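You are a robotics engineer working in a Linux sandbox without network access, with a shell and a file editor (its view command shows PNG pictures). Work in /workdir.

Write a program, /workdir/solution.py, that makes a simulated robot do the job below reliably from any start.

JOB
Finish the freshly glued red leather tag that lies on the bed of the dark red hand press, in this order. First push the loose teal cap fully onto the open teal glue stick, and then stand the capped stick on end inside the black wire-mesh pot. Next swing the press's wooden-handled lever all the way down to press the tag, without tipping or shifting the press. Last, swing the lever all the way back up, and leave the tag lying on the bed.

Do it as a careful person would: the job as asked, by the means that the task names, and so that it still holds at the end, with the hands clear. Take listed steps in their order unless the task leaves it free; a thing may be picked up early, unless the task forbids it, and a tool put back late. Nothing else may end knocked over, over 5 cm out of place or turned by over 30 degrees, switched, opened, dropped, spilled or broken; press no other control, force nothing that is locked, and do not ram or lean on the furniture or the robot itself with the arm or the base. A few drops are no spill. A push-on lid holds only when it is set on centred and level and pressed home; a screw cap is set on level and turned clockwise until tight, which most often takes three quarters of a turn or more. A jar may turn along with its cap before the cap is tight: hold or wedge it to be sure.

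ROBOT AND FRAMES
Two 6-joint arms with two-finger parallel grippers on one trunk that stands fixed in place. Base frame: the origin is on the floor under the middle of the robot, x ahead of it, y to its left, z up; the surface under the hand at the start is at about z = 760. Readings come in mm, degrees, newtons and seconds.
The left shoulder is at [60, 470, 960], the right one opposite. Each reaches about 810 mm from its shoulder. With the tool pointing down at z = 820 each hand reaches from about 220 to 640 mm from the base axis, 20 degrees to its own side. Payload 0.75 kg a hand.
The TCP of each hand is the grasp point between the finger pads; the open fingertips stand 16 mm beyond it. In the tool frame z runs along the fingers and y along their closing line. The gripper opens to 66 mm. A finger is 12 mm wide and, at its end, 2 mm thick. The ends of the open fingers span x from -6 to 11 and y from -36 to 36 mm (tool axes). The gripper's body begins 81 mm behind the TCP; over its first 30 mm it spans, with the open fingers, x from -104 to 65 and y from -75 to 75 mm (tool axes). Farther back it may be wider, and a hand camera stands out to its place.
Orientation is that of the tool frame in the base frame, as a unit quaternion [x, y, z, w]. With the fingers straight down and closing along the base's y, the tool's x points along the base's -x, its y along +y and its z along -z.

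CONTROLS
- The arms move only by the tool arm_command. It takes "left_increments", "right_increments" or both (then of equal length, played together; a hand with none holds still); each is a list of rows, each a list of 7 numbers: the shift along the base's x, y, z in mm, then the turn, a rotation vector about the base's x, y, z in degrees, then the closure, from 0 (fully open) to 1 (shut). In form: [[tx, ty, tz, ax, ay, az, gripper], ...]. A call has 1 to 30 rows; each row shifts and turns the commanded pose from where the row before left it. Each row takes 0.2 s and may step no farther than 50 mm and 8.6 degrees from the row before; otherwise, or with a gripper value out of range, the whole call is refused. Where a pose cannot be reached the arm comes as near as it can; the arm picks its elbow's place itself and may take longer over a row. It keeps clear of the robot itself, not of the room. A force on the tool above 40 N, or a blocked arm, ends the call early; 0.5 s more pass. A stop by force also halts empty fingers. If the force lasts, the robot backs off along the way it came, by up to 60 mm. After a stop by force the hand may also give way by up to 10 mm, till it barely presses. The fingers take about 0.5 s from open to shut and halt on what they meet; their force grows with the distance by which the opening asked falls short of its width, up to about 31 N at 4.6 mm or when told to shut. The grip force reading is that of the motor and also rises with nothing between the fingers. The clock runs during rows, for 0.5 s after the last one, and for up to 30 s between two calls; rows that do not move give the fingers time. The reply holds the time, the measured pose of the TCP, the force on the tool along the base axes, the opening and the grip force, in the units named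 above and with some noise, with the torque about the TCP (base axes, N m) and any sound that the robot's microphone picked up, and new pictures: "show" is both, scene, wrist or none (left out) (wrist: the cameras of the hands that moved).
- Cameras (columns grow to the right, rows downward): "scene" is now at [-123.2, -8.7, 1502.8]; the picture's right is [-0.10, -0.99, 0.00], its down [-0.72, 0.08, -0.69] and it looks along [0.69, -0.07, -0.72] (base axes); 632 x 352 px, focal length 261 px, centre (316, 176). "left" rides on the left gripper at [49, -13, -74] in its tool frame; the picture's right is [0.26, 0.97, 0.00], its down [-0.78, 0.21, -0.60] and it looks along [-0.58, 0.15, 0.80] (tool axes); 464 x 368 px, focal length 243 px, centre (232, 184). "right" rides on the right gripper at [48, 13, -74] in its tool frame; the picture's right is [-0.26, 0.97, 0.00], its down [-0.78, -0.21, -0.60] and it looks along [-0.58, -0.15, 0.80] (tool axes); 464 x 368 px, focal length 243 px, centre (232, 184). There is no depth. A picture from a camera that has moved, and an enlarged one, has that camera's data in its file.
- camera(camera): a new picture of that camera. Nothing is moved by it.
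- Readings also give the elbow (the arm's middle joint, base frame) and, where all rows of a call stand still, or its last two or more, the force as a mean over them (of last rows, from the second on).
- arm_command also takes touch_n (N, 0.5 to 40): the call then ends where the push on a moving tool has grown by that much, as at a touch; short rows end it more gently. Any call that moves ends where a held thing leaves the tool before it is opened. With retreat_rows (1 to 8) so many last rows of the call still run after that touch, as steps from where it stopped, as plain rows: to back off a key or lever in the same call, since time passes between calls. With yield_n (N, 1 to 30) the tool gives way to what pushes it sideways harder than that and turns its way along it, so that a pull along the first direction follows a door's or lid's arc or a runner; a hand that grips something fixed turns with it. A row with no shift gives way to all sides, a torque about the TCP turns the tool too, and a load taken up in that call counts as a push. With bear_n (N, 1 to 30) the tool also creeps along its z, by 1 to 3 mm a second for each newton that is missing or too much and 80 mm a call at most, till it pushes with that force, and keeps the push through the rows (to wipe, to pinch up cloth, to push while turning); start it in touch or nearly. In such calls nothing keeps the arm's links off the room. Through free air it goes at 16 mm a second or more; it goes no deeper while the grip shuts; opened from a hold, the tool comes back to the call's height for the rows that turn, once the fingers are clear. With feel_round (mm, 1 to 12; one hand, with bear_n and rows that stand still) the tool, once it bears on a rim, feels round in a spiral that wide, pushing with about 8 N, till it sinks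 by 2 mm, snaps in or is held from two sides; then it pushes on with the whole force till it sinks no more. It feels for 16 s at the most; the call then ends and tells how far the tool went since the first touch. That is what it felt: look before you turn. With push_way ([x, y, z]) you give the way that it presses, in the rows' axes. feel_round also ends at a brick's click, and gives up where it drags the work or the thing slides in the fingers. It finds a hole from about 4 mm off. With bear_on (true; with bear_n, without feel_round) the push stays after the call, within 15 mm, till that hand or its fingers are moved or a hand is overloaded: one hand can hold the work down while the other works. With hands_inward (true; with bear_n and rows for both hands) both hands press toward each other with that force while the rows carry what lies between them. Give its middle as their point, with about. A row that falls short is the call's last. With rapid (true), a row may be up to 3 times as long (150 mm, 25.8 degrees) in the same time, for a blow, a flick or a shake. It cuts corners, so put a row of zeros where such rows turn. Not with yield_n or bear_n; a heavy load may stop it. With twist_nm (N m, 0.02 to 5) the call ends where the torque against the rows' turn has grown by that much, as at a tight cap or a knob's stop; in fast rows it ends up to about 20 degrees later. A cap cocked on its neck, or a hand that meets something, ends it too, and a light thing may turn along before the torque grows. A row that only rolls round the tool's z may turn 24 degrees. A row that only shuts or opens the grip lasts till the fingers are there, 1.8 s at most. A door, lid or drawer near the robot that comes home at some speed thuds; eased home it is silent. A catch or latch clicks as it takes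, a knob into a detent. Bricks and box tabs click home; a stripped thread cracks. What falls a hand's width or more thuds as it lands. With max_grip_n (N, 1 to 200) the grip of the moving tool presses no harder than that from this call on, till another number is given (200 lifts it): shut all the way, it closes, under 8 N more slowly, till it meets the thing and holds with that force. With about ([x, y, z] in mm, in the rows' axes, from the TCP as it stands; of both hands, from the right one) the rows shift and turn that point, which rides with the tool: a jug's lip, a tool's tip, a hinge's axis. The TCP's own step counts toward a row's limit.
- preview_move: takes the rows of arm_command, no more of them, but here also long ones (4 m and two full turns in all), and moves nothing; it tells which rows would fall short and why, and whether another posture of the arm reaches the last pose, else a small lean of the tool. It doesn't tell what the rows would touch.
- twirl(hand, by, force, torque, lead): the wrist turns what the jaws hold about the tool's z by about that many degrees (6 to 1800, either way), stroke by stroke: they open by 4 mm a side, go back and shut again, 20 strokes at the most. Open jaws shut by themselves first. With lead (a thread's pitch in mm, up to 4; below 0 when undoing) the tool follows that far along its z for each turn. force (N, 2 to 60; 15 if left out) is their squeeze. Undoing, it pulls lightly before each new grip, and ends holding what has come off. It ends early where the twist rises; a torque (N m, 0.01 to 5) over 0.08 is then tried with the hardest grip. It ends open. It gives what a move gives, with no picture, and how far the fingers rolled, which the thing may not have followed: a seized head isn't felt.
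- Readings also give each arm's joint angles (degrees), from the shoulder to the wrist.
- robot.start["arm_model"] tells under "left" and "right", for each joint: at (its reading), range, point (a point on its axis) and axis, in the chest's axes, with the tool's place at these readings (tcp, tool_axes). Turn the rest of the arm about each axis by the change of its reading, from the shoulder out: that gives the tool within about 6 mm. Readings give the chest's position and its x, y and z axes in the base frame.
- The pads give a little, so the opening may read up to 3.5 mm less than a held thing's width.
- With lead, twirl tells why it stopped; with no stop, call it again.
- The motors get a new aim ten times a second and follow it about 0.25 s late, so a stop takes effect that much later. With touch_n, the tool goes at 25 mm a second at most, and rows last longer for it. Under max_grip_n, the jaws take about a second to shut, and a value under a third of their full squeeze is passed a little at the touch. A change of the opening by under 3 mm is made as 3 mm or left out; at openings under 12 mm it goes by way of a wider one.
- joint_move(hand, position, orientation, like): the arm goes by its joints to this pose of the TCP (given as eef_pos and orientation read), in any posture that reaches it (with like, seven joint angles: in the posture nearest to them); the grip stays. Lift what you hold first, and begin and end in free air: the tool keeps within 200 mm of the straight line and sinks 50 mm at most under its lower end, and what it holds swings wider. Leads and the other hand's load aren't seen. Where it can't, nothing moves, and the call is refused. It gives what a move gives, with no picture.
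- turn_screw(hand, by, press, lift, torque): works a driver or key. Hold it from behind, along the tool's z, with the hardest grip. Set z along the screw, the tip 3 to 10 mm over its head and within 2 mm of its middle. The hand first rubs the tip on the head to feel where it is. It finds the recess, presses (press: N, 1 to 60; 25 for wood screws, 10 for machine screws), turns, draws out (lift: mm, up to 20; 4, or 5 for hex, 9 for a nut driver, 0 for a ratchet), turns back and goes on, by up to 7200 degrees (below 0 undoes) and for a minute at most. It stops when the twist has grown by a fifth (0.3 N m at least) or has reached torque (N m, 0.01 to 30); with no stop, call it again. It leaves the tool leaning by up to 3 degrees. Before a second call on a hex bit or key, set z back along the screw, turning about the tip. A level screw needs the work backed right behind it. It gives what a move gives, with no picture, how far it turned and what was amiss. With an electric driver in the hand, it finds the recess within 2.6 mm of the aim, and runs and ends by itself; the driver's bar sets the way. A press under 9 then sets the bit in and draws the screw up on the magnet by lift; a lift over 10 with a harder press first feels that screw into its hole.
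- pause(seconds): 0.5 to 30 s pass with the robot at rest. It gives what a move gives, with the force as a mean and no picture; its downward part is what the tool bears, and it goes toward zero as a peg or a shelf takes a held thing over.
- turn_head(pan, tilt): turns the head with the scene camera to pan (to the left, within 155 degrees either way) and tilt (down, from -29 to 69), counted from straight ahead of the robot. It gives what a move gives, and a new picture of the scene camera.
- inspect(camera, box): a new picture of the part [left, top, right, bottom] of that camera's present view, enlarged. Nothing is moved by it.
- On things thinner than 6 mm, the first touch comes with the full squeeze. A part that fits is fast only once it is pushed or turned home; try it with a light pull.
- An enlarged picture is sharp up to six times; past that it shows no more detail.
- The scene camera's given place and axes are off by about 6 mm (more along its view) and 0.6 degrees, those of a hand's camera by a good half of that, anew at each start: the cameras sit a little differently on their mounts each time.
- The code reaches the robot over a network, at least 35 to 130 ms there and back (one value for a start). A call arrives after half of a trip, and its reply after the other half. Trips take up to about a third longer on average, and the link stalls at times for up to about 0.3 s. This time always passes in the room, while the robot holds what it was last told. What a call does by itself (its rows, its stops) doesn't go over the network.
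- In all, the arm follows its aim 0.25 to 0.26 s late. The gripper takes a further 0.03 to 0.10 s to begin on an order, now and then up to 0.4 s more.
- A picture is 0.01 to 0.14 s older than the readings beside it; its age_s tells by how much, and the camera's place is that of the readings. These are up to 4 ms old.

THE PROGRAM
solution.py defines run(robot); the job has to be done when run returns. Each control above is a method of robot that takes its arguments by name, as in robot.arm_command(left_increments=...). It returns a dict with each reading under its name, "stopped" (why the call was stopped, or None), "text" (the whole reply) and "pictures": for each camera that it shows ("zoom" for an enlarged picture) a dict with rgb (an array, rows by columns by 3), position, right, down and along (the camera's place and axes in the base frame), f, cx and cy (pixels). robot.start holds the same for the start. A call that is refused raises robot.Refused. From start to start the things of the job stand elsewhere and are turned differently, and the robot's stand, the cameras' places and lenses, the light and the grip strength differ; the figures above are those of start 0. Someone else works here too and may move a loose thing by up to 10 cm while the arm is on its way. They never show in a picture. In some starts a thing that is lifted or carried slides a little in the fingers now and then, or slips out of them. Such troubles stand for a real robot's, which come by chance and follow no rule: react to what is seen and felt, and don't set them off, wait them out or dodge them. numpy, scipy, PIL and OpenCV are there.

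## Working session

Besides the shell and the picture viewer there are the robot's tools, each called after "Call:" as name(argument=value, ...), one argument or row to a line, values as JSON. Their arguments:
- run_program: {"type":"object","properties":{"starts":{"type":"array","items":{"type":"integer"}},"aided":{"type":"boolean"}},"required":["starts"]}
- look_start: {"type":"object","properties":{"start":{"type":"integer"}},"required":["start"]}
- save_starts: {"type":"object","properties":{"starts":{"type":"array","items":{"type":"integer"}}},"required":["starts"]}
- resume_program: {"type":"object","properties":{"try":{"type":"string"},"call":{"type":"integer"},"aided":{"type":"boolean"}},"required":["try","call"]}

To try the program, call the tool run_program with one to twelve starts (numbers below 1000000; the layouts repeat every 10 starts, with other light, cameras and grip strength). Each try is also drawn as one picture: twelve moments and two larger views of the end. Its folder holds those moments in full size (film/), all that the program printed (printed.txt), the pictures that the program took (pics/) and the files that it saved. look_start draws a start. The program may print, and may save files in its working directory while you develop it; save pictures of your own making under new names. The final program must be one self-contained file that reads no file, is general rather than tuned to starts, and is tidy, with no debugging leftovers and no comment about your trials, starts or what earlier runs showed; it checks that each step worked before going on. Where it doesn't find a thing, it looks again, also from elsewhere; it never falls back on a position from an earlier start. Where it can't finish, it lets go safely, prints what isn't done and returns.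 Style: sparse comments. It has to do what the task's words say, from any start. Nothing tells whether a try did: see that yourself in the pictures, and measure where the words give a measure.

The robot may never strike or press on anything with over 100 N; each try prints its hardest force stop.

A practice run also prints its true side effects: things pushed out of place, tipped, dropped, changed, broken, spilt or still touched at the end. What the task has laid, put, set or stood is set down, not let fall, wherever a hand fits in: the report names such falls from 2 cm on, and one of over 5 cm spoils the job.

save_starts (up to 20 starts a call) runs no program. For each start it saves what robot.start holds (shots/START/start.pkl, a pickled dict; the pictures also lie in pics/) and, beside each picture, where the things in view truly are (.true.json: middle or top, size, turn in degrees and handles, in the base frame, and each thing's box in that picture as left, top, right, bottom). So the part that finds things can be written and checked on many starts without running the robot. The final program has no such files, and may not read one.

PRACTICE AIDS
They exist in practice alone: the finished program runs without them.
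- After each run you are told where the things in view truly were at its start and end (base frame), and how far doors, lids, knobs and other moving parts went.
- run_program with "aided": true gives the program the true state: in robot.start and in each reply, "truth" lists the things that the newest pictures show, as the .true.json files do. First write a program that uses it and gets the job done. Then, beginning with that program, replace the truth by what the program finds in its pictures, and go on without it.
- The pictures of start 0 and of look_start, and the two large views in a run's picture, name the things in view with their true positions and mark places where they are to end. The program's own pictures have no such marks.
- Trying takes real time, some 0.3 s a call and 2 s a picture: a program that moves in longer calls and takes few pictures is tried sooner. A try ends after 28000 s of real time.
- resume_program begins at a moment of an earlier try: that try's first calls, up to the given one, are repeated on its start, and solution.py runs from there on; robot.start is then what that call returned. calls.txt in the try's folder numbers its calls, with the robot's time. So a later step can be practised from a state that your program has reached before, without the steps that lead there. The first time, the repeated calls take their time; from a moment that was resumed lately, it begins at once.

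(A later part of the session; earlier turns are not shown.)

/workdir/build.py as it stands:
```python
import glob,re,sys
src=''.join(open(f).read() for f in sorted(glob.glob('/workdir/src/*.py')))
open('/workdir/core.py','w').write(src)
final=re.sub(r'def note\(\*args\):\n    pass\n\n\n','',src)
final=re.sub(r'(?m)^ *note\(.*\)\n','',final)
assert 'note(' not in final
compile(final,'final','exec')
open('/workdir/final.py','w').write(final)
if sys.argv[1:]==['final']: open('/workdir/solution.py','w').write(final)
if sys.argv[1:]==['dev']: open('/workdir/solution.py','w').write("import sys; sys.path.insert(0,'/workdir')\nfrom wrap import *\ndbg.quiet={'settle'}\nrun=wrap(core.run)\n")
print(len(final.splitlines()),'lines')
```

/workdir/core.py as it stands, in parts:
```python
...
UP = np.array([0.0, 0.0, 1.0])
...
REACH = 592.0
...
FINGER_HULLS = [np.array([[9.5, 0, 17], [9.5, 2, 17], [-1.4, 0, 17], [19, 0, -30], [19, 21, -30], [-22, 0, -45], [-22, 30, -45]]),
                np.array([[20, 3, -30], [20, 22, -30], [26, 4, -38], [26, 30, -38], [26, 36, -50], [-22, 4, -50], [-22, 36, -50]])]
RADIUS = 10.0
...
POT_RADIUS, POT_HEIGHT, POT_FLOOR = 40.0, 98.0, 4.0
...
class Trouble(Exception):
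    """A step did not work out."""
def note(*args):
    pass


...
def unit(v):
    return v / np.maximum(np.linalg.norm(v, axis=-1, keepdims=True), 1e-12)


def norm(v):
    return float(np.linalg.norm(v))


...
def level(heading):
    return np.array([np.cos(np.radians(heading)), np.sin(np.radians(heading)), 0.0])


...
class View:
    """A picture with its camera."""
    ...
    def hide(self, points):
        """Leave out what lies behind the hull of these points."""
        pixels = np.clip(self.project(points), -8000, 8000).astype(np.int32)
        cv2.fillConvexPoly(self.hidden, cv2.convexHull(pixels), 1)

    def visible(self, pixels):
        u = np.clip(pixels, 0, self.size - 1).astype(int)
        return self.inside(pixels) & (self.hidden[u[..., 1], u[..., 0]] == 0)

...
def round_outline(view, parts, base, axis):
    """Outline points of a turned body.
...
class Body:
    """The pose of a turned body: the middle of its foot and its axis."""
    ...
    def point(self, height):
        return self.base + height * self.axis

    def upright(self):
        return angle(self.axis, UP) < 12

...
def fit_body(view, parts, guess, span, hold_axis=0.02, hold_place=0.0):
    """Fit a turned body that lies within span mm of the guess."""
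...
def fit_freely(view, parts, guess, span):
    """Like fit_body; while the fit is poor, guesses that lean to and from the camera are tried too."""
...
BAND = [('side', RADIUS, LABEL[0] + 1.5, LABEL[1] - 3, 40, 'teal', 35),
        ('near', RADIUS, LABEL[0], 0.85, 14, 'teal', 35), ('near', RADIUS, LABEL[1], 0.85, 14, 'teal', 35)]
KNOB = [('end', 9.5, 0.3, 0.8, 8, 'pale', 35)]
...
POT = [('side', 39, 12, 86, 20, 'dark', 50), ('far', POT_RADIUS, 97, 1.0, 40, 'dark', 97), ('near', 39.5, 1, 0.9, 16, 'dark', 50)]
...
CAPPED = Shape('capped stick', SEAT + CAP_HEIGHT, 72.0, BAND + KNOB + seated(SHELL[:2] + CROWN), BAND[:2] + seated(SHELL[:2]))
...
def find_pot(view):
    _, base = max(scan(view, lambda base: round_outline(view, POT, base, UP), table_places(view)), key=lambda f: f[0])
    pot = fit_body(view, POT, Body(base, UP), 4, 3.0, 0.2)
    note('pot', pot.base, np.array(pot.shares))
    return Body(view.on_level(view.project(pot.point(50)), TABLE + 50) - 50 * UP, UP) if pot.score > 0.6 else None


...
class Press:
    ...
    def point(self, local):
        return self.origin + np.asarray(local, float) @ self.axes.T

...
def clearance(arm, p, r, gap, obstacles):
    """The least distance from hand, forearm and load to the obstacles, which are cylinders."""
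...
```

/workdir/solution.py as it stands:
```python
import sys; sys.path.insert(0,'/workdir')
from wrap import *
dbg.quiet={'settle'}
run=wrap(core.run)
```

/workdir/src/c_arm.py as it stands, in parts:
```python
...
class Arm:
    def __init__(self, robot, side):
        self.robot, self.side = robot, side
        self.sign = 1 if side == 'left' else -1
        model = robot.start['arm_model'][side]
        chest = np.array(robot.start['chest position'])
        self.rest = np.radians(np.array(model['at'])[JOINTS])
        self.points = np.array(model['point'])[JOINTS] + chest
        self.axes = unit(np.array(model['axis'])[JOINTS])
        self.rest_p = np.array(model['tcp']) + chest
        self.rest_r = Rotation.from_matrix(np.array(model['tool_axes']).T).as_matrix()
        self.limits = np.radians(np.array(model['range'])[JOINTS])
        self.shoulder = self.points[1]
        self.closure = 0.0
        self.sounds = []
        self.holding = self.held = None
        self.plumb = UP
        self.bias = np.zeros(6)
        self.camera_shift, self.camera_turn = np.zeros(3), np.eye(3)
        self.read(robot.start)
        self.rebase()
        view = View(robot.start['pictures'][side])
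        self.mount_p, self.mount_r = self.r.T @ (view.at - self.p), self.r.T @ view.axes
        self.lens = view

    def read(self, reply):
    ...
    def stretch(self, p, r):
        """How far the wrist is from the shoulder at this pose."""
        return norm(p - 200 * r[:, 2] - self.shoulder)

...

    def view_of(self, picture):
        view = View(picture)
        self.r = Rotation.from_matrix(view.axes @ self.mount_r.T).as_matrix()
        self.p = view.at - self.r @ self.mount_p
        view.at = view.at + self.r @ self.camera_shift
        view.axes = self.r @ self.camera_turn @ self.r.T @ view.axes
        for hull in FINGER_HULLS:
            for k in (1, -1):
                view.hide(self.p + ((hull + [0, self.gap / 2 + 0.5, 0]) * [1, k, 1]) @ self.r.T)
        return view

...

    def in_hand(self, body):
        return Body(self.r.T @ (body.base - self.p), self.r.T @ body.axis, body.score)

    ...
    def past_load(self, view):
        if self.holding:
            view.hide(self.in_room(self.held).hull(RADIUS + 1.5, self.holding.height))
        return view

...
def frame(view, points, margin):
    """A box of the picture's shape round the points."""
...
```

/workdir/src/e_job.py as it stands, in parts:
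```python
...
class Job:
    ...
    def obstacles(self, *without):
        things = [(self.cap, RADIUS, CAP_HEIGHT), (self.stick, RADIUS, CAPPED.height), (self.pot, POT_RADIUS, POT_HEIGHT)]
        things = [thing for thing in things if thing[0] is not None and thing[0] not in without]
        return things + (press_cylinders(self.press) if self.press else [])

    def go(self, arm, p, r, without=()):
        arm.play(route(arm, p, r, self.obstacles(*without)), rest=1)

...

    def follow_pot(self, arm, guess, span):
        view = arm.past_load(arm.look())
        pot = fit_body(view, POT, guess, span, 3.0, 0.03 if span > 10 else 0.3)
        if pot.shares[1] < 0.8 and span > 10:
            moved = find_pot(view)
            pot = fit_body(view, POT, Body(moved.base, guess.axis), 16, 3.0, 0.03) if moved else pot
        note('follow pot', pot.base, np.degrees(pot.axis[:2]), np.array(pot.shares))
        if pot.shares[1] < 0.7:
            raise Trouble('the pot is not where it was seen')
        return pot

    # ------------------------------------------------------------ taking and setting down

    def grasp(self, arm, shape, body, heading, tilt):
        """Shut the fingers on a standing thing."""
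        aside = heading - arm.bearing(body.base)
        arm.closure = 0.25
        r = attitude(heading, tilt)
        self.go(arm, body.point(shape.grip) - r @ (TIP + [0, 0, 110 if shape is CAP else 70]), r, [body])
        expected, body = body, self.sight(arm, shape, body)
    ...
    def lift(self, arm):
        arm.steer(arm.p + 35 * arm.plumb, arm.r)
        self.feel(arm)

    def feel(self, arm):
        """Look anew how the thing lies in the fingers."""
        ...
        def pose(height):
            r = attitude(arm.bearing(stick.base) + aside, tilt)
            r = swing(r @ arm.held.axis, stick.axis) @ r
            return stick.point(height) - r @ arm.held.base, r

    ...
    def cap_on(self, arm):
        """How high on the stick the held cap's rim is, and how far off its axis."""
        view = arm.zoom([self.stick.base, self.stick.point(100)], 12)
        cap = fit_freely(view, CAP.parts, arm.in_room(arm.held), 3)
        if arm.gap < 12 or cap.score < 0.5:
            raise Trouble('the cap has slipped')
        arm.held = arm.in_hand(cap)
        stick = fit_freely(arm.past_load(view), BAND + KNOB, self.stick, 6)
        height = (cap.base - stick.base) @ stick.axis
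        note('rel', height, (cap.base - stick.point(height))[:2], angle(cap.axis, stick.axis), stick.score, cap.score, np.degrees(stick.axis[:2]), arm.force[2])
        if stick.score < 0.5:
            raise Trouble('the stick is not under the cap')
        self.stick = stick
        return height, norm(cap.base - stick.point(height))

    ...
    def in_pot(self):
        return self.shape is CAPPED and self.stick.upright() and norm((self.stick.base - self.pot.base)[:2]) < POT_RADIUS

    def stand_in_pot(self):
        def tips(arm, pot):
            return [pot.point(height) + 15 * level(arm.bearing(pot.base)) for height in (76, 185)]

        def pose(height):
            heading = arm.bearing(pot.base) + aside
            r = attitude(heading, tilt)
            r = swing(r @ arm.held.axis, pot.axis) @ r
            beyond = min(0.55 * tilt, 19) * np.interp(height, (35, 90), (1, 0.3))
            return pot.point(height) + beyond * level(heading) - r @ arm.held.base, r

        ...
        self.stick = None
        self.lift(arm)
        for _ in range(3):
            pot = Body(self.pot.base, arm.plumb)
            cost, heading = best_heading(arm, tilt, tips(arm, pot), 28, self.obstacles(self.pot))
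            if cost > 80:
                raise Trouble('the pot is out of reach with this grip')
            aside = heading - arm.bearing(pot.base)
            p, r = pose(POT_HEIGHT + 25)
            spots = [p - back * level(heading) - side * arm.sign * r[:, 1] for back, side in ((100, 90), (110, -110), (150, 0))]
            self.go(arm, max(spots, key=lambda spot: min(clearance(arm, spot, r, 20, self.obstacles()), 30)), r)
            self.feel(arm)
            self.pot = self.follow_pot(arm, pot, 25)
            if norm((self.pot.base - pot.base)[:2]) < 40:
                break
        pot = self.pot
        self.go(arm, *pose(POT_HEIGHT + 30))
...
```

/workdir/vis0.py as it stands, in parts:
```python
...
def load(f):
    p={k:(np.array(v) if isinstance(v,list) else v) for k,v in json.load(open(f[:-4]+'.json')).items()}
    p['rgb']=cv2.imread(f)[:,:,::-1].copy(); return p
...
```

View /workdir/v/a.png

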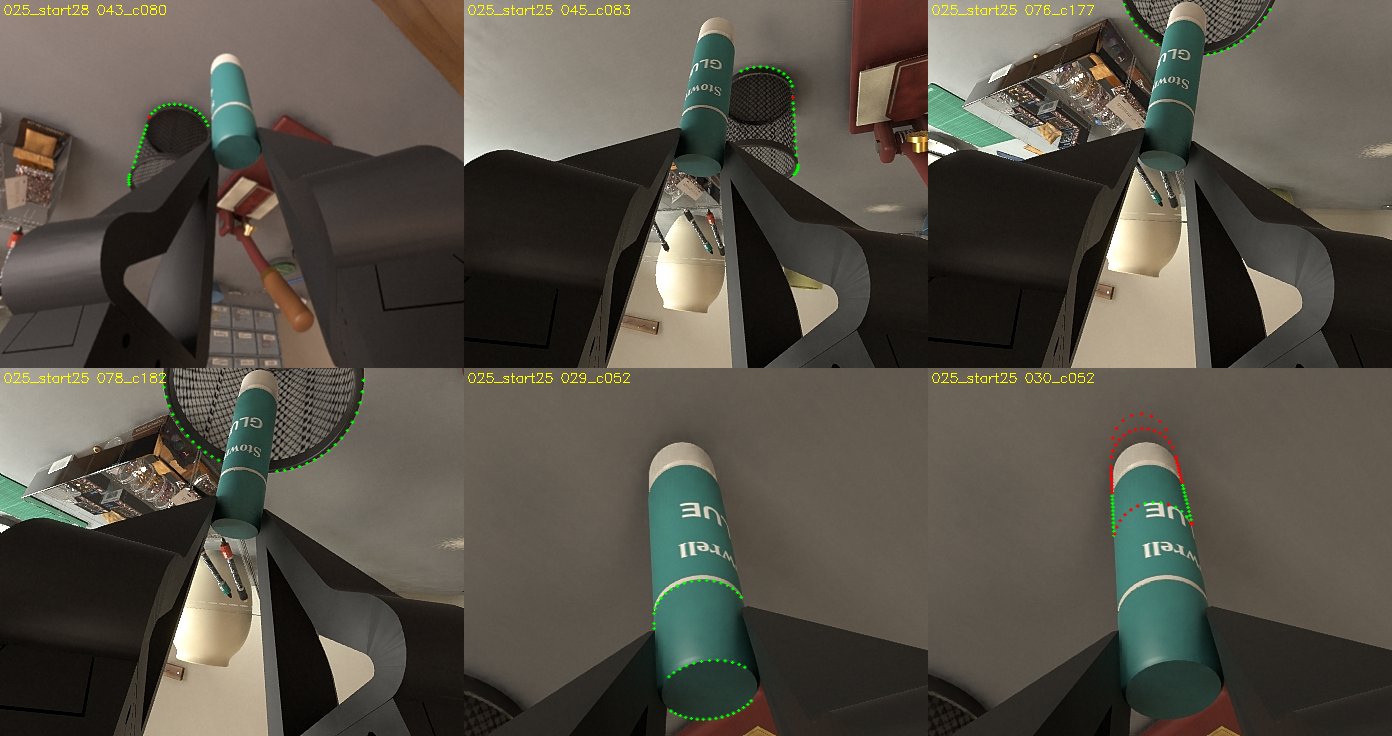

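```bash
cd /workdir && python3 - <<'E'
s=open('src/c_arm.py').read()
old=s[s.index("    def view_of("):s.index("    def in_hand(")]
new='''    def place(self, view, p, r):
        """Give a picture the hand camera's place at this pose of the tool, and leave the fingers out of it."""
        view.at, view.axes = p + r @ (self.mount_p + self.camera_shift), r @ self.camera_turn @ self.mount_r
        for hull in FINGER_HULLS:
            for k in (1, -1):
                view.hide(p + ((hull + [0, self.gap / 2 + 0.5, 0]) * [1, k, 1]) @ r.T)
        return view

    def foresee(self, p, r):
        return self.place(View(self.lens), p, r)

    def view_of(self, picture):
        view = View(picture)
        self.r = Rotation.from_matrix(view.axes @ self.mount_r.T).as_matrix()
        self.p = view.at - self.r @ self.mount_p
        return self.place(view, self.p, self.r)

    def look(self):
        return self.view_of(self.robot.camera(camera=self.side)['pictures'][self.side])

    def zoom(self, points, margin):
        """An enlarged picture of the place of these points, with a margin in mm."""
        box = frame(self.foresee(self.p, self.r), points, margin)
        return self.view_of(self.robot.inspect(camera=self.side, box=box)['pictures']['zoom'])

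'''
s=s.replace(old,new)
s=s.replace('''        view = View(robot.start['pictures'][side])
''','''        self.lens = robot.start['pictures'][side]
        view = View(self.lens)
''').replace("        self.lens = view\n","")
open('src/c_arm.py','w').write(s)

s=open('src/e_job.py').read()
old=s[s.index("            p, r = pose(POT_HEIGHT + 25)"):s.index("            self.feel(arm)\n            self.pot = self.follow_pot")]
s=s.replace(old,'''            self.go(arm, *self.viewpoint(arm, pot, *pose(POT_HEIGHT + 25)))
''')
s=s.replace('''    def stand_in_pot(self):''','''    def viewpoint(self, arm, pot, p, r):
        """A pose near this one from which the hand's camera sees the pot past the fingers and their load."""
        def merit(spot):
            view = arm.foresee(spot, r)
            view.hide(spot + arm.held.hull(RADIUS + 2, CAPPED.height) @ r.T)
            around = [round_outline(view, POT, pot.base + 15 * level(a), UP)[0] for a in range(0, 360, 90)]
            room = min(clearance(arm, spot, r, 20, self.obstacles()), 30, REACH + 30 - arm.stretch(spot, r))
            return view.visible(np.vstack(around)).mean() + room / 20 - norm(spot - p) / 1000

        ahead = unit(np.cross(r[:, 1], UP))
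        return max((p - back * ahead + side * r[:, 1] for back in range(0, 200, 40) for side in (-110, -70, 70, 110)), key=merit), r

    def stand_in_pot(self):''')
old=s[s.index("    def follow_pot("):s.index("    # ------------------------------------------------------------ taking")]
s=s.replace(old,'''    def follow_pot(self, arm, guess, span):
        def sure(pot):
            sides, rim, foot = pot.shares
            return rim > 0.75 or pot.score > 0.75 and min(sides, foot) > 0.6

        view = arm.past_load(arm.look())
        pot = fit_body(view, POT, guess, span, 3.0, 0.03 if span > 10 else 0.3)
        if not sure(pot) and span > 10:
            moved = find_pot(view)
            pot = fit_body(view, POT, Body(moved.base, guess.axis), 16, 3.0, 0.03) if moved else pot
        note('follow pot', pot.base, np.degrees(pot.axis[:2]), np.array(pot.shares))
        if not sure(pot):
            raise Trouble('the pot is not where it was seen')
        return pot

''')
s=s.replace('''        stick = fit_freely(arm.past_load(view), BAND + KNOB, self.stick, 6)
''','''        stick = fit_freely(arm.past_load(view), BAND + KNOB, self.stick, 6)
        if stick.score < 0.75:
            stick = max(stick, fit_freely(view, BAND + KNOB, Body(cap.point(-62), cap.axis), 8), key=lambda body: body.score)
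''')
s=s.replace("return self.shape is CAPPED and self.stick.upright() and","return self.shape is CAPPED and self.stick and self.stick.upright() and")
open('src/e_job.py','w').write(s)
E
python3 build.py dev
```

```text
1246 lines
```

Call:
run_program(
  starts=[30,32,34,36,38,39,41,45],
  aided=true,
)

```text
start 30: the program ran to its end; ended at 419 s after 357 calls; force stops 0; side effects: none; picture: runs/026_start30/film.png
truly, at the start (base frame, mm): glue stick middle [470.0, -64.0, 797.0], turned 147.0 degrees; tool pot middle [571.0, -29.0, 809.0], turned 40.0 degrees; press lever middle [491.0, 100.0, 902.0], turned to -48.0 degrees (shut -48.0, open 1.0); glue cap middle [430.0, -150.0, 770.0], turned -90.0 degrees; red leather blank middle [498.0, 100.0, 791.0], turned -90.0 degrees; embossing press middle [467.0, 100.0, 792.0], turned -90.0 degrees
truly, at the end (base frame, mm): glue stick middle [478.0, -55.0, 797.0], turned 148.0 degrees; tool pot middle [571.0, -29.0, 809.0], turned 40.0 degrees; press lever middle [491.0, 100.0, 902.0], turned to -48.0 degrees (shut -48.0, open 1.0); glue cap middle [478.0, -55.0, 829.0], turned -83.0 degrees; red leather blank middle [498.0, 100.0, 791.0], turned -90.0 degrees; embossing press middle [467.0, 100.0, 792.0], turned -90.0 degrees; seed bead bag middle [634.0, -188.0, 788.0], turned -90.0 degrees; bead organiser middle [601.0, -300.0, 787.0], turned -90.0 degrees; gold star snap box middle [557.0, -355.0, 773.0], turned -91.0 degrees; bronze flower snap box middle [633.0, -355.0, 773.0], turned -90.0 degrees; organiser lid middle [751.0, -301.0, 854.0], turned to 144.1 degrees (shut 0.0, open 144.0); microfibre cloth middle [387.0, 483.0, 763.0], its own corners [[265.0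, 609.0, 763.0], [260.0, 370.0, 764.0], [502.0, 363.0, 763.0], [506.0, 602.0, 763.0]], 100% lying open; pewter flower snap box middle [605.0, -412.0, 773.0], turned -90.0 degrees; moonstone envelope middle [649.0, -410.0, 777.0], turned -90.0 degrees; gilding wax lid middle [600.0, 330.0, 778.0], turned -90.0 degrees; gilding wax tin middle [600.0, 330.0, 770.0], turned -90.0 degrees
truly, parts that move: press lever turns from -48 (shut) to 1 (open) degrees: -48 at the start, -48 to -48 on the way, -48 at the end; organiser lid turns from 0 (shut) to 144 (open) degrees: 144.1 at the start, 144.1 to 144.1 on the way, 144.1 at the end; red setter grip slides from 0 (shut) to 40 (open) mm: -0 at the start, -0 to -0 on the way, -0 at the end

start 32: the program ran to its end; ended at 315 s after 313 calls; force stops 0; side effects: none; picture: runs/026_start32/film.png
truly, at the start (base frame, mm): glue stick middle [478.0, -99.0, 797.0], turned -105.0 degrees; tool pot middle [566.0, -23.0, 809.0], turned -150.0 degrees; press lever middle [491.0, 100.0, 902.0], turned to -48.0 degrees (shut -48.0, open 1.0); glue cap middle [430.0, -150.0, 770.0], turned -90.0 degrees; red leather blank middle [498.0, 100.0, 791.0], turned -90.0 degrees; embossing press middle [467.0, 100.0, 792.0], turned -90.0 degrees; torn envelope middle [547.0, -190.0, 782.0], turned -90.0 degrees; purple gem jar middle [542.0, -247.0, 782.0], turned -90.0 degrees; topaz gem jar middle [562.0, -247.0, 782.0], turned -90.0 degrees
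truly, at the end (base frame, mm): glue stick middle [578.0, -9.0, 801.0], turned -105.0 degrees; tool pot middle [566.0, -23.0, 809.0], turned -150.0 degrees; press lever middle [491.0, 100.0, 902.0], turned to -48.0 degrees (shut -48.0, open 1.0); microfibre cloth middle [387.0, 483.0, 763.0], its own corners [[265.0, 609.0, 763.0], [260.0, 370.0, 764.0], [502.0, 363.0, 763.0], [506.0, 601.0, 763.0]], 100% lying open; eyelet pot lid middle [549.0, -411.0, 788.0], turned -90.0 degrees; purple gem jar middle [542.0, -247.0, 782.0], turned -90.0 degrees; gold star snap box middle [557.0, -355.0, 773.0], turned -91.0 degrees; ribbon slide middle [557.0, -302.0, 763.0], turned -90.0 degrees
truly, parts that move: press lever turns from -48 (shut) to 1 (open) degrees: -48 at the start, -48 to 0.3 on the way, -48 at the end; organiser lid turns from 0 (shut) to 144 (open) degrees: 144.1 at the start, 144.1 to 144.1 on the way, 144.1 at the end

start 34: the program ran to its end; ended at 182 s after 153 calls; force stops 0; side effects: none; picture: runs/026_start34/film.png
truly, at the start (base frame, mm): glue stick middle [372.0, -107.0, 797.0], turned -122.0 degrees; tool pot middle [509.0, -94.0, 809.0], turned 0.0 degrees; press lever middle [491.0, 50.0, 902.0], turned to -48.0 degrees (shut -48.0, open 1.0); glue cap middle [430.0, -200.0, 770.0], turned -90.0 degrees; red leather blank middle [498.0, 50.0, 791.0], turned -90.0 degrees; embossing press middle [467.0, 50.0, 792.0], turned -90.0 degrees; torn envelope middle [547.0, -240.0, 782.0], turned -90.0 degrees; purple gem jar middle [542.0, -297.0, 782.0], turned -90.0 degrees; topaz gem jar middle [562.0, -297.0, 782.0], turned -90.0 degrees; amber gem jar middle [582.0, -297.0, 782.0], turned -90.0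 degrees; ribbon slide middle [557.0, -352.0, 763.0], turned -90.0 degrees; mauve gem jar middle [602.0, -297.0, 782.0], turned -90.0 degrees
truly, at the end (base frame, mm): glue stick middle [521.0, -87.0, 801.0], turned -131.0 degrees; tool pot middle [509.0, -94.0, 809.0], turned 0.0 degrees; press lever middle [491.0, 50.0, 902.0], turned to -48.0 degrees (shut -48.0, open 1.0); microfibre cloth middle [387.0, 433.0, 763.0], its own corners [[265.0, 559.0, 763.0], [260.0, 320.0, 764.0], [502.0, 313.0, 763.0], [506.0, 551.0, 763.0]], 100% lying open; gilding wax lid middle [600.0, 280.0, 778.0], turned -90.0 degrees; gilding wax tin middle [600.0, 280.0, 770.0], turned -90.0 degrees; finishing sponge middle [610.0, 400.0, 776.0]; red leather blank middle [498.0, 50.0, 791.0], turned -90.0 degrees; embossing press middle [467.0, 50.0, 792.0], turned -90.0 degrees; purple gem jar middle [542.0, -297.0, 782.0], turned -90.0 degrees; glue cap middle [521.0, -87.0, 833.0], turned -89.0 degrees; torn envelope middle [547.0, -240.0, 782.0], turned -90.0 degrees; topaz gem jar middle [562.0, -297.0, 782.0], turned -90.0 degrees; gold star snap box middle [557.0, -405.0, 773.0], turned -91.0 degrees
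truly, parts that move: press lever turns from -48 (shut) to 1 (open) degrees: -48 at the start, -48 to 0.3 on the way, -48 at the end; teal setter grip slides from 0 (shut) to 40 (open) mm: -0 at the start, -0 to -0 on the way, -0 at the end; organiser lid turns from 0 (shut) to 144 (open) degrees: 144.1 at the start, 144.1 to 144.1 on the way, 144.1 at the end; red setter grip slides from 0 (shut) to 40 (open) mm: -0 at the start, -0 to -0 on the way, -0 at the end

start 36: the program ran to its end; ended at 185 s after 146 calls; force stops 0; side effects: none; picture: runs/026_start36/film.png
truly, at the start (base frame, mm): glue stick middle [354.0, 52.0, 797.0], turned 40.0 degrees; tool pot middle [507.0, 0.0, 809.0], turned 11.0 degrees; press lever middle [491.0, 150.0, 902.0], turned to -48.0 degrees (shut -48.0, open 1.0); glue cap middle [430.0, -100.0, 770.0], turned -90.0 degrees; red leather blank middle [498.0, 150.0, 791.0], turned -90.0 degrees; embossing press middle [467.0, 150.0, 792.0], turned -90.0 degrees; torn envelope middle [547.0, -140.0, 782.0], turned -90.0 degrees; purple gem jar middle [542.0, -197.0, 782.0], turned -90.0 degrees; topaz gem jar middle [562.0, -197.0, 782.0], turned -90.0 degrees; amber gem jar middle [582.0, -197.0, 782.0], turned -90.0 degrees
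truly, at the end (base frame, mm): glue stick middle [523.0, -16.0, 801.0], turned 49.0 degrees; tool pot middle [507.0, 0.0, 809.0], turned 11.0 degrees; press lever middle [491.0, 150.0, 902.0], turned to -48.0 degrees (shut -48.0, open 1.0); microfibre cloth middle [387.0, 533.0, 763.0], its own corners [[265.0, 659.0, 763.0], [260.0, 420.0, 764.0], [502.0, 413.0, 763.0], [506.0, 651.0, 763.0]], 100% lying open; red leather blank middle [498.0, 150.0, 791.0], turned -90.0 degrees; embossing press middle [467.0, 150.0, 792.0], turned -90.0 degrees; eyelet pot lid middle [549.0, -361.0, 788.0], turned -90.0 degrees; gold star snap box middle [557.0, -305.0, 773.0], turned -91.0 degrees
truly, parts that move: press lever turns from -48 (shut) to 1 (open) degrees: -48 at the start, -48 to 0.3 on the way, -48 at the end; teal setter grip slides from 0 (shut) to 40 (open) mm: -0 at the start, -0 to -0 on the way, -0 at the end; red setter grip slides from 0 (shut) to 40 (open) mm: -0 at the start, -0 to -0 on the way, -0 at the end

start 38: the program ran to its end; ended at 247 s after 207 calls; force stops 0; side effects: none; picture: runs/026_start38/film.png
truly, at the start (base frame, mm): glue stick middle [353.0, -113.0, 797.0], turned 70.0 degrees; tool pot middle [454.0, -46.0, 809.0], turned 67.0 degrees; press lever middle [491.0, 100.0, 902.0], turned to -48.0 degrees (shut -48.0, open 1.0); glue cap middle [430.0, -150.0, 770.0], turned -90.0 degrees; red leather blank middle [498.0, 100.0, 791.0], turned -90.0 degrees; embossing press middle [467.0, 100.0, 792.0], turned -90.0 degrees; torn envelope middle [547.0, -190.0, 782.0], turned -90.0 degrees; purple gem jar middle [542.0, -247.0, 782.0], turned -90.0 degrees; topaz gem jar middle [562.0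, -247.0, 782.0], turned -90.0 degrees
truly, at the end (base frame, mm): glue stick middle [375.0, -95.0, 797.0], turned 81.0 degrees; tool pot middle [454.0, -46.0, 809.0], turned 67.0 degrees; press lever middle [491.0, 100.0, 902.0], turned to -48.0 degrees (shut -48.0, open 1.0); glue cap middle [405.0, -104.0, 770.0], turned -31.0 degrees; torn envelope middle [547.0, -190.0, 782.0], turned -90.0 degrees; purple gem jar middle [542.0, -247.0, 782.0], turned -90.0 degrees; topaz gem jar middle [562.0, -247.0, 782.0], turned -90.0 degrees; red leather blank middle [498.0, 100.0, 791.0], turned -90.0 degrees; amber gem jar middle [582.0, -247.0, 782.0], turned -90.0 degrees; embossing press middle [467.0, 100.0, 792.0], turned -90.0 degrees; mauve gem jar middle [602.0, -247.0, 782.0], turned -90.0 degrees; seed bead bag middle [634.0, -188.0, 788.0], turned -90.0 degrees; leaf charm packet middle [625.0, -189.0, 768.0], turned -90.0 degrees; microfibre cloth middle [387.0, 483.0, 763.0], its own corners [[265.0, 609.0, 763.0], [260.0, 370.0, 764.0], [502.0, 363.0, 763.0], [506.0, 601.0, 763.0]], 100% lying open; rose gem jar middle [622.0, -247.0, 782.0], turned -90.0 degrees; bead organiser middle [601.0, -300.0, 787.0], turned -90.0 degrees
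truly, parts that move: press lever turns from -48 (shut) to 1 (open) degrees: -48 at the start, -48 to -48 on the way, -48 at the end; teal setter grip slides from 0 (shut) to 40 (open) mm: -0 at the start, -0 to -0 on the way, -0 at the end

start 39: the program ran to its end; ended at 433 s after 402 calls; force stops 0; side effects: none; picture: runs/026_start39/film.png
truly, at the start (base frame, mm): glue stick middle [417.0, -35.0, 797.0], turned 123.0 degrees; tool pot middle [582.0, -33.0, 809.0], turned -3.0 degrees; press lever middle [491.0, 100.0, 902.0], turned to -48.0 degrees (shut -48.0, open 1.0); glue cap middle [430.0, -150.0, 770.0], turned -90.0 degrees; red leather blank middle [498.0, 100.0, 791.0], turned -90.0 degrees; embossing press middle [467.0, 100.0, 792.0], turned -90.0 degrees; torn envelope middle [547.0, -190.0, 782.0], turned -90.0 degrees; purple gem jar middle [542.0, -247.0, 782.0], turned -90.0 degrees
truly, at the end (base frame, mm): glue stick middle [598.0, -23.0, 801.0], turned 122.0 degrees; tool pot middle [582.0, -33.0, 809.0], turned -3.0 degrees; press lever middle [491.0, 100.0, 902.0], turned to -48.0 degrees (shut -48.0, open 1.0); glue cap middle [598.0, -23.0, 833.0], turned -80.0 degrees; red leather blank middle [498.0, 100.0, 791.0], turned -90.0 degrees; torn envelope middle [547.0, -190.0, 782.0], turned -90.0 degrees; seed bead bag middle [634.0, -188.0, 788.0], turned -90.0 degrees; embossing press middle [467.0, 100.0, 792.0], turned -90.0 degrees; leaf charm packet middle [625.0, -189.0, 768.0], turned -90.0 degrees; bead organiser middle [601.0, -300.0, 787.0], turned -90.0 degrees; organiser lid middle [751.0, -301.0, 854.0], turned to 144.1 degrees (shut 0.0, open 144.0); black star snap box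 middle [663.0, -355.0, 790.0], turned -90.0 degrees; bronze flower snap box middle [633.0, -355.0, 773.0], turned -90.0 degrees; gold star snap box middle [557.0, -355.0, 773.0], turned -91.0 degrees; gilding wax lid middle [600.0, 330.0, 778.0], turned -90.0 degrees; gilding wax tin middle [600.0, 330.0, 770.0], turned -90.0 degrees
truly, parts that move: press lever turns from -48 (shut) to 1 (open) degrees: -48 at the start, -48 to -48 on the way, -48 at the end; organiser lid turns from 0 (shut) to 144 (open) degrees: 144.1 at the start, 144.1 to 144.1 on the way, 144.1 at the end

start 41: the program ran to its end; ended at 189 s after 146 calls; force stops 0; side effects: none; picture: runs/026_start41/film.png
truly, at the start (base frame, mm): glue stick middle [336.0, -11.0, 797.0], turned -54.0 degrees; tool pot middle [524.0, -69.0, 809.0], turned -160.0 degrees; press lever middle [491.0, 100.0, 902.0], turned to -48.0 degrees (shut -48.0, open 1.0); red leather blank middle [498.0, 100.0, 791.0], turned -90.0 degrees; embossing press middle [467.0, 100.0, 792.0], turned -90.0 degrees; glue cap middle [430.0, -150.0, 770.0], turned -90.0 degrees; torn envelope middle [547.0, -190.0, 782.0], turned -90.0 degrees
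truly, at the end (base frame, mm): glue stick middle [533.0, -61.0, 801.0], turned -70.0 degrees; tool pot middle [524.0, -69.0, 809.0], turned -160.0 degrees; press lever middle [491.0, 100.0, 902.0], turned to -48.0 degrees (shut -48.0, open 1.0); microfibre cloth middle [387.0, 483.0, 763.0], its own corners [[265.0, 609.0, 763.0], [260.0, 370.0, 764.0], [502.0, 363.0, 763.0], [506.0, 602.0, 763.0]], 100% lying open; purple gem jar middle [542.0, -247.0, 782.0], turned -90.0 degrees; gold star snap box middle [557.0, -355.0, 773.0], turned -91.0 degrees; ribbon slide middle [557.0, -302.0, 763.0], turned -90.0 degrees
truly, parts that move: press lever turns from -48 (shut) to 1 (open) degrees: -48 at the start, -48 to 0.3 on the way, -48 at the end; teal setter grip slides from 0 (shut) to 40 (open) mm: -0 at the start, -0 to -0 on the way, -0 at the end; organiser lid turns from 0 (shut) to 144 (open) degrees: 144.1 at the start, 144.1 to 144.1 on the way, 144.1 at the end; red setter grip slides from 0 (shut) to 40 (open) mm: -0 at the start, -0 to -0 on the way, -0 at the end

start 45: the program ran to its end; ended at 193 s after 156 calls; force stops 0; side effects: none; picture: runs/026_start45/film.png
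truly, at the start (base frame, mm): glue stick middle [356.0, 16.0, 797.0], turned -97.0 degrees; tool pot middle [534.0, 11.0, 809.0], turned 151.0 degrees; press lever middle [541.0, 150.0, 902.0], turned to -48.0 degrees (shut -48.0, open 1.0); glue cap middle [480.0, -100.0, 770.0], turned -90.0 degrees; red leather blank middle [548.0, 150.0, 791.0], turned -90.0 degrees; embossing press middle [517.0, 150.0, 792.0], turned -90.0 degrees; torn envelope middle [597.0, -140.0, 782.0], turned -90.0 degrees
truly, at the end (base frame, mm): glue stick middle [550.0, 0.0, 801.0], turned -82.0 degrees; tool pot middle [534.0, 12.0, 809.0], turned 152.0 degrees; press lever middle [541.0, 150.0, 902.0], turned to -48.0 degrees (shut -48.0, open 1.0); microfibre cloth middle [437.0, 533.0, 763.0], its own corners [[315.0, 659.0, 763.0], [310.0, 420.0, 764.0], [552.0, 413.0, 763.0], [556.0, 651.0, 763.0]], 100% lying open
truly, parts that move: press lever turns from -48 (shut) to 1 (open) degrees: -48 at the start, -48 to 0.3 on the way, -48 at the end; teal setter grip slides from 0 (shut) to 40 (open) mm: -0 at the start, -0 to -0 on the way, -0 at the end; red setter grip slides from 0 (shut) to 40 (open) mm: -0 at the start, -0 to -0 on the way, -0 at the end; organiser lid turns from 0 (shut) to 144 (open) degrees: 144.1 at the start, 144.1 to 144.1 on the way, 144.1 at the end
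```

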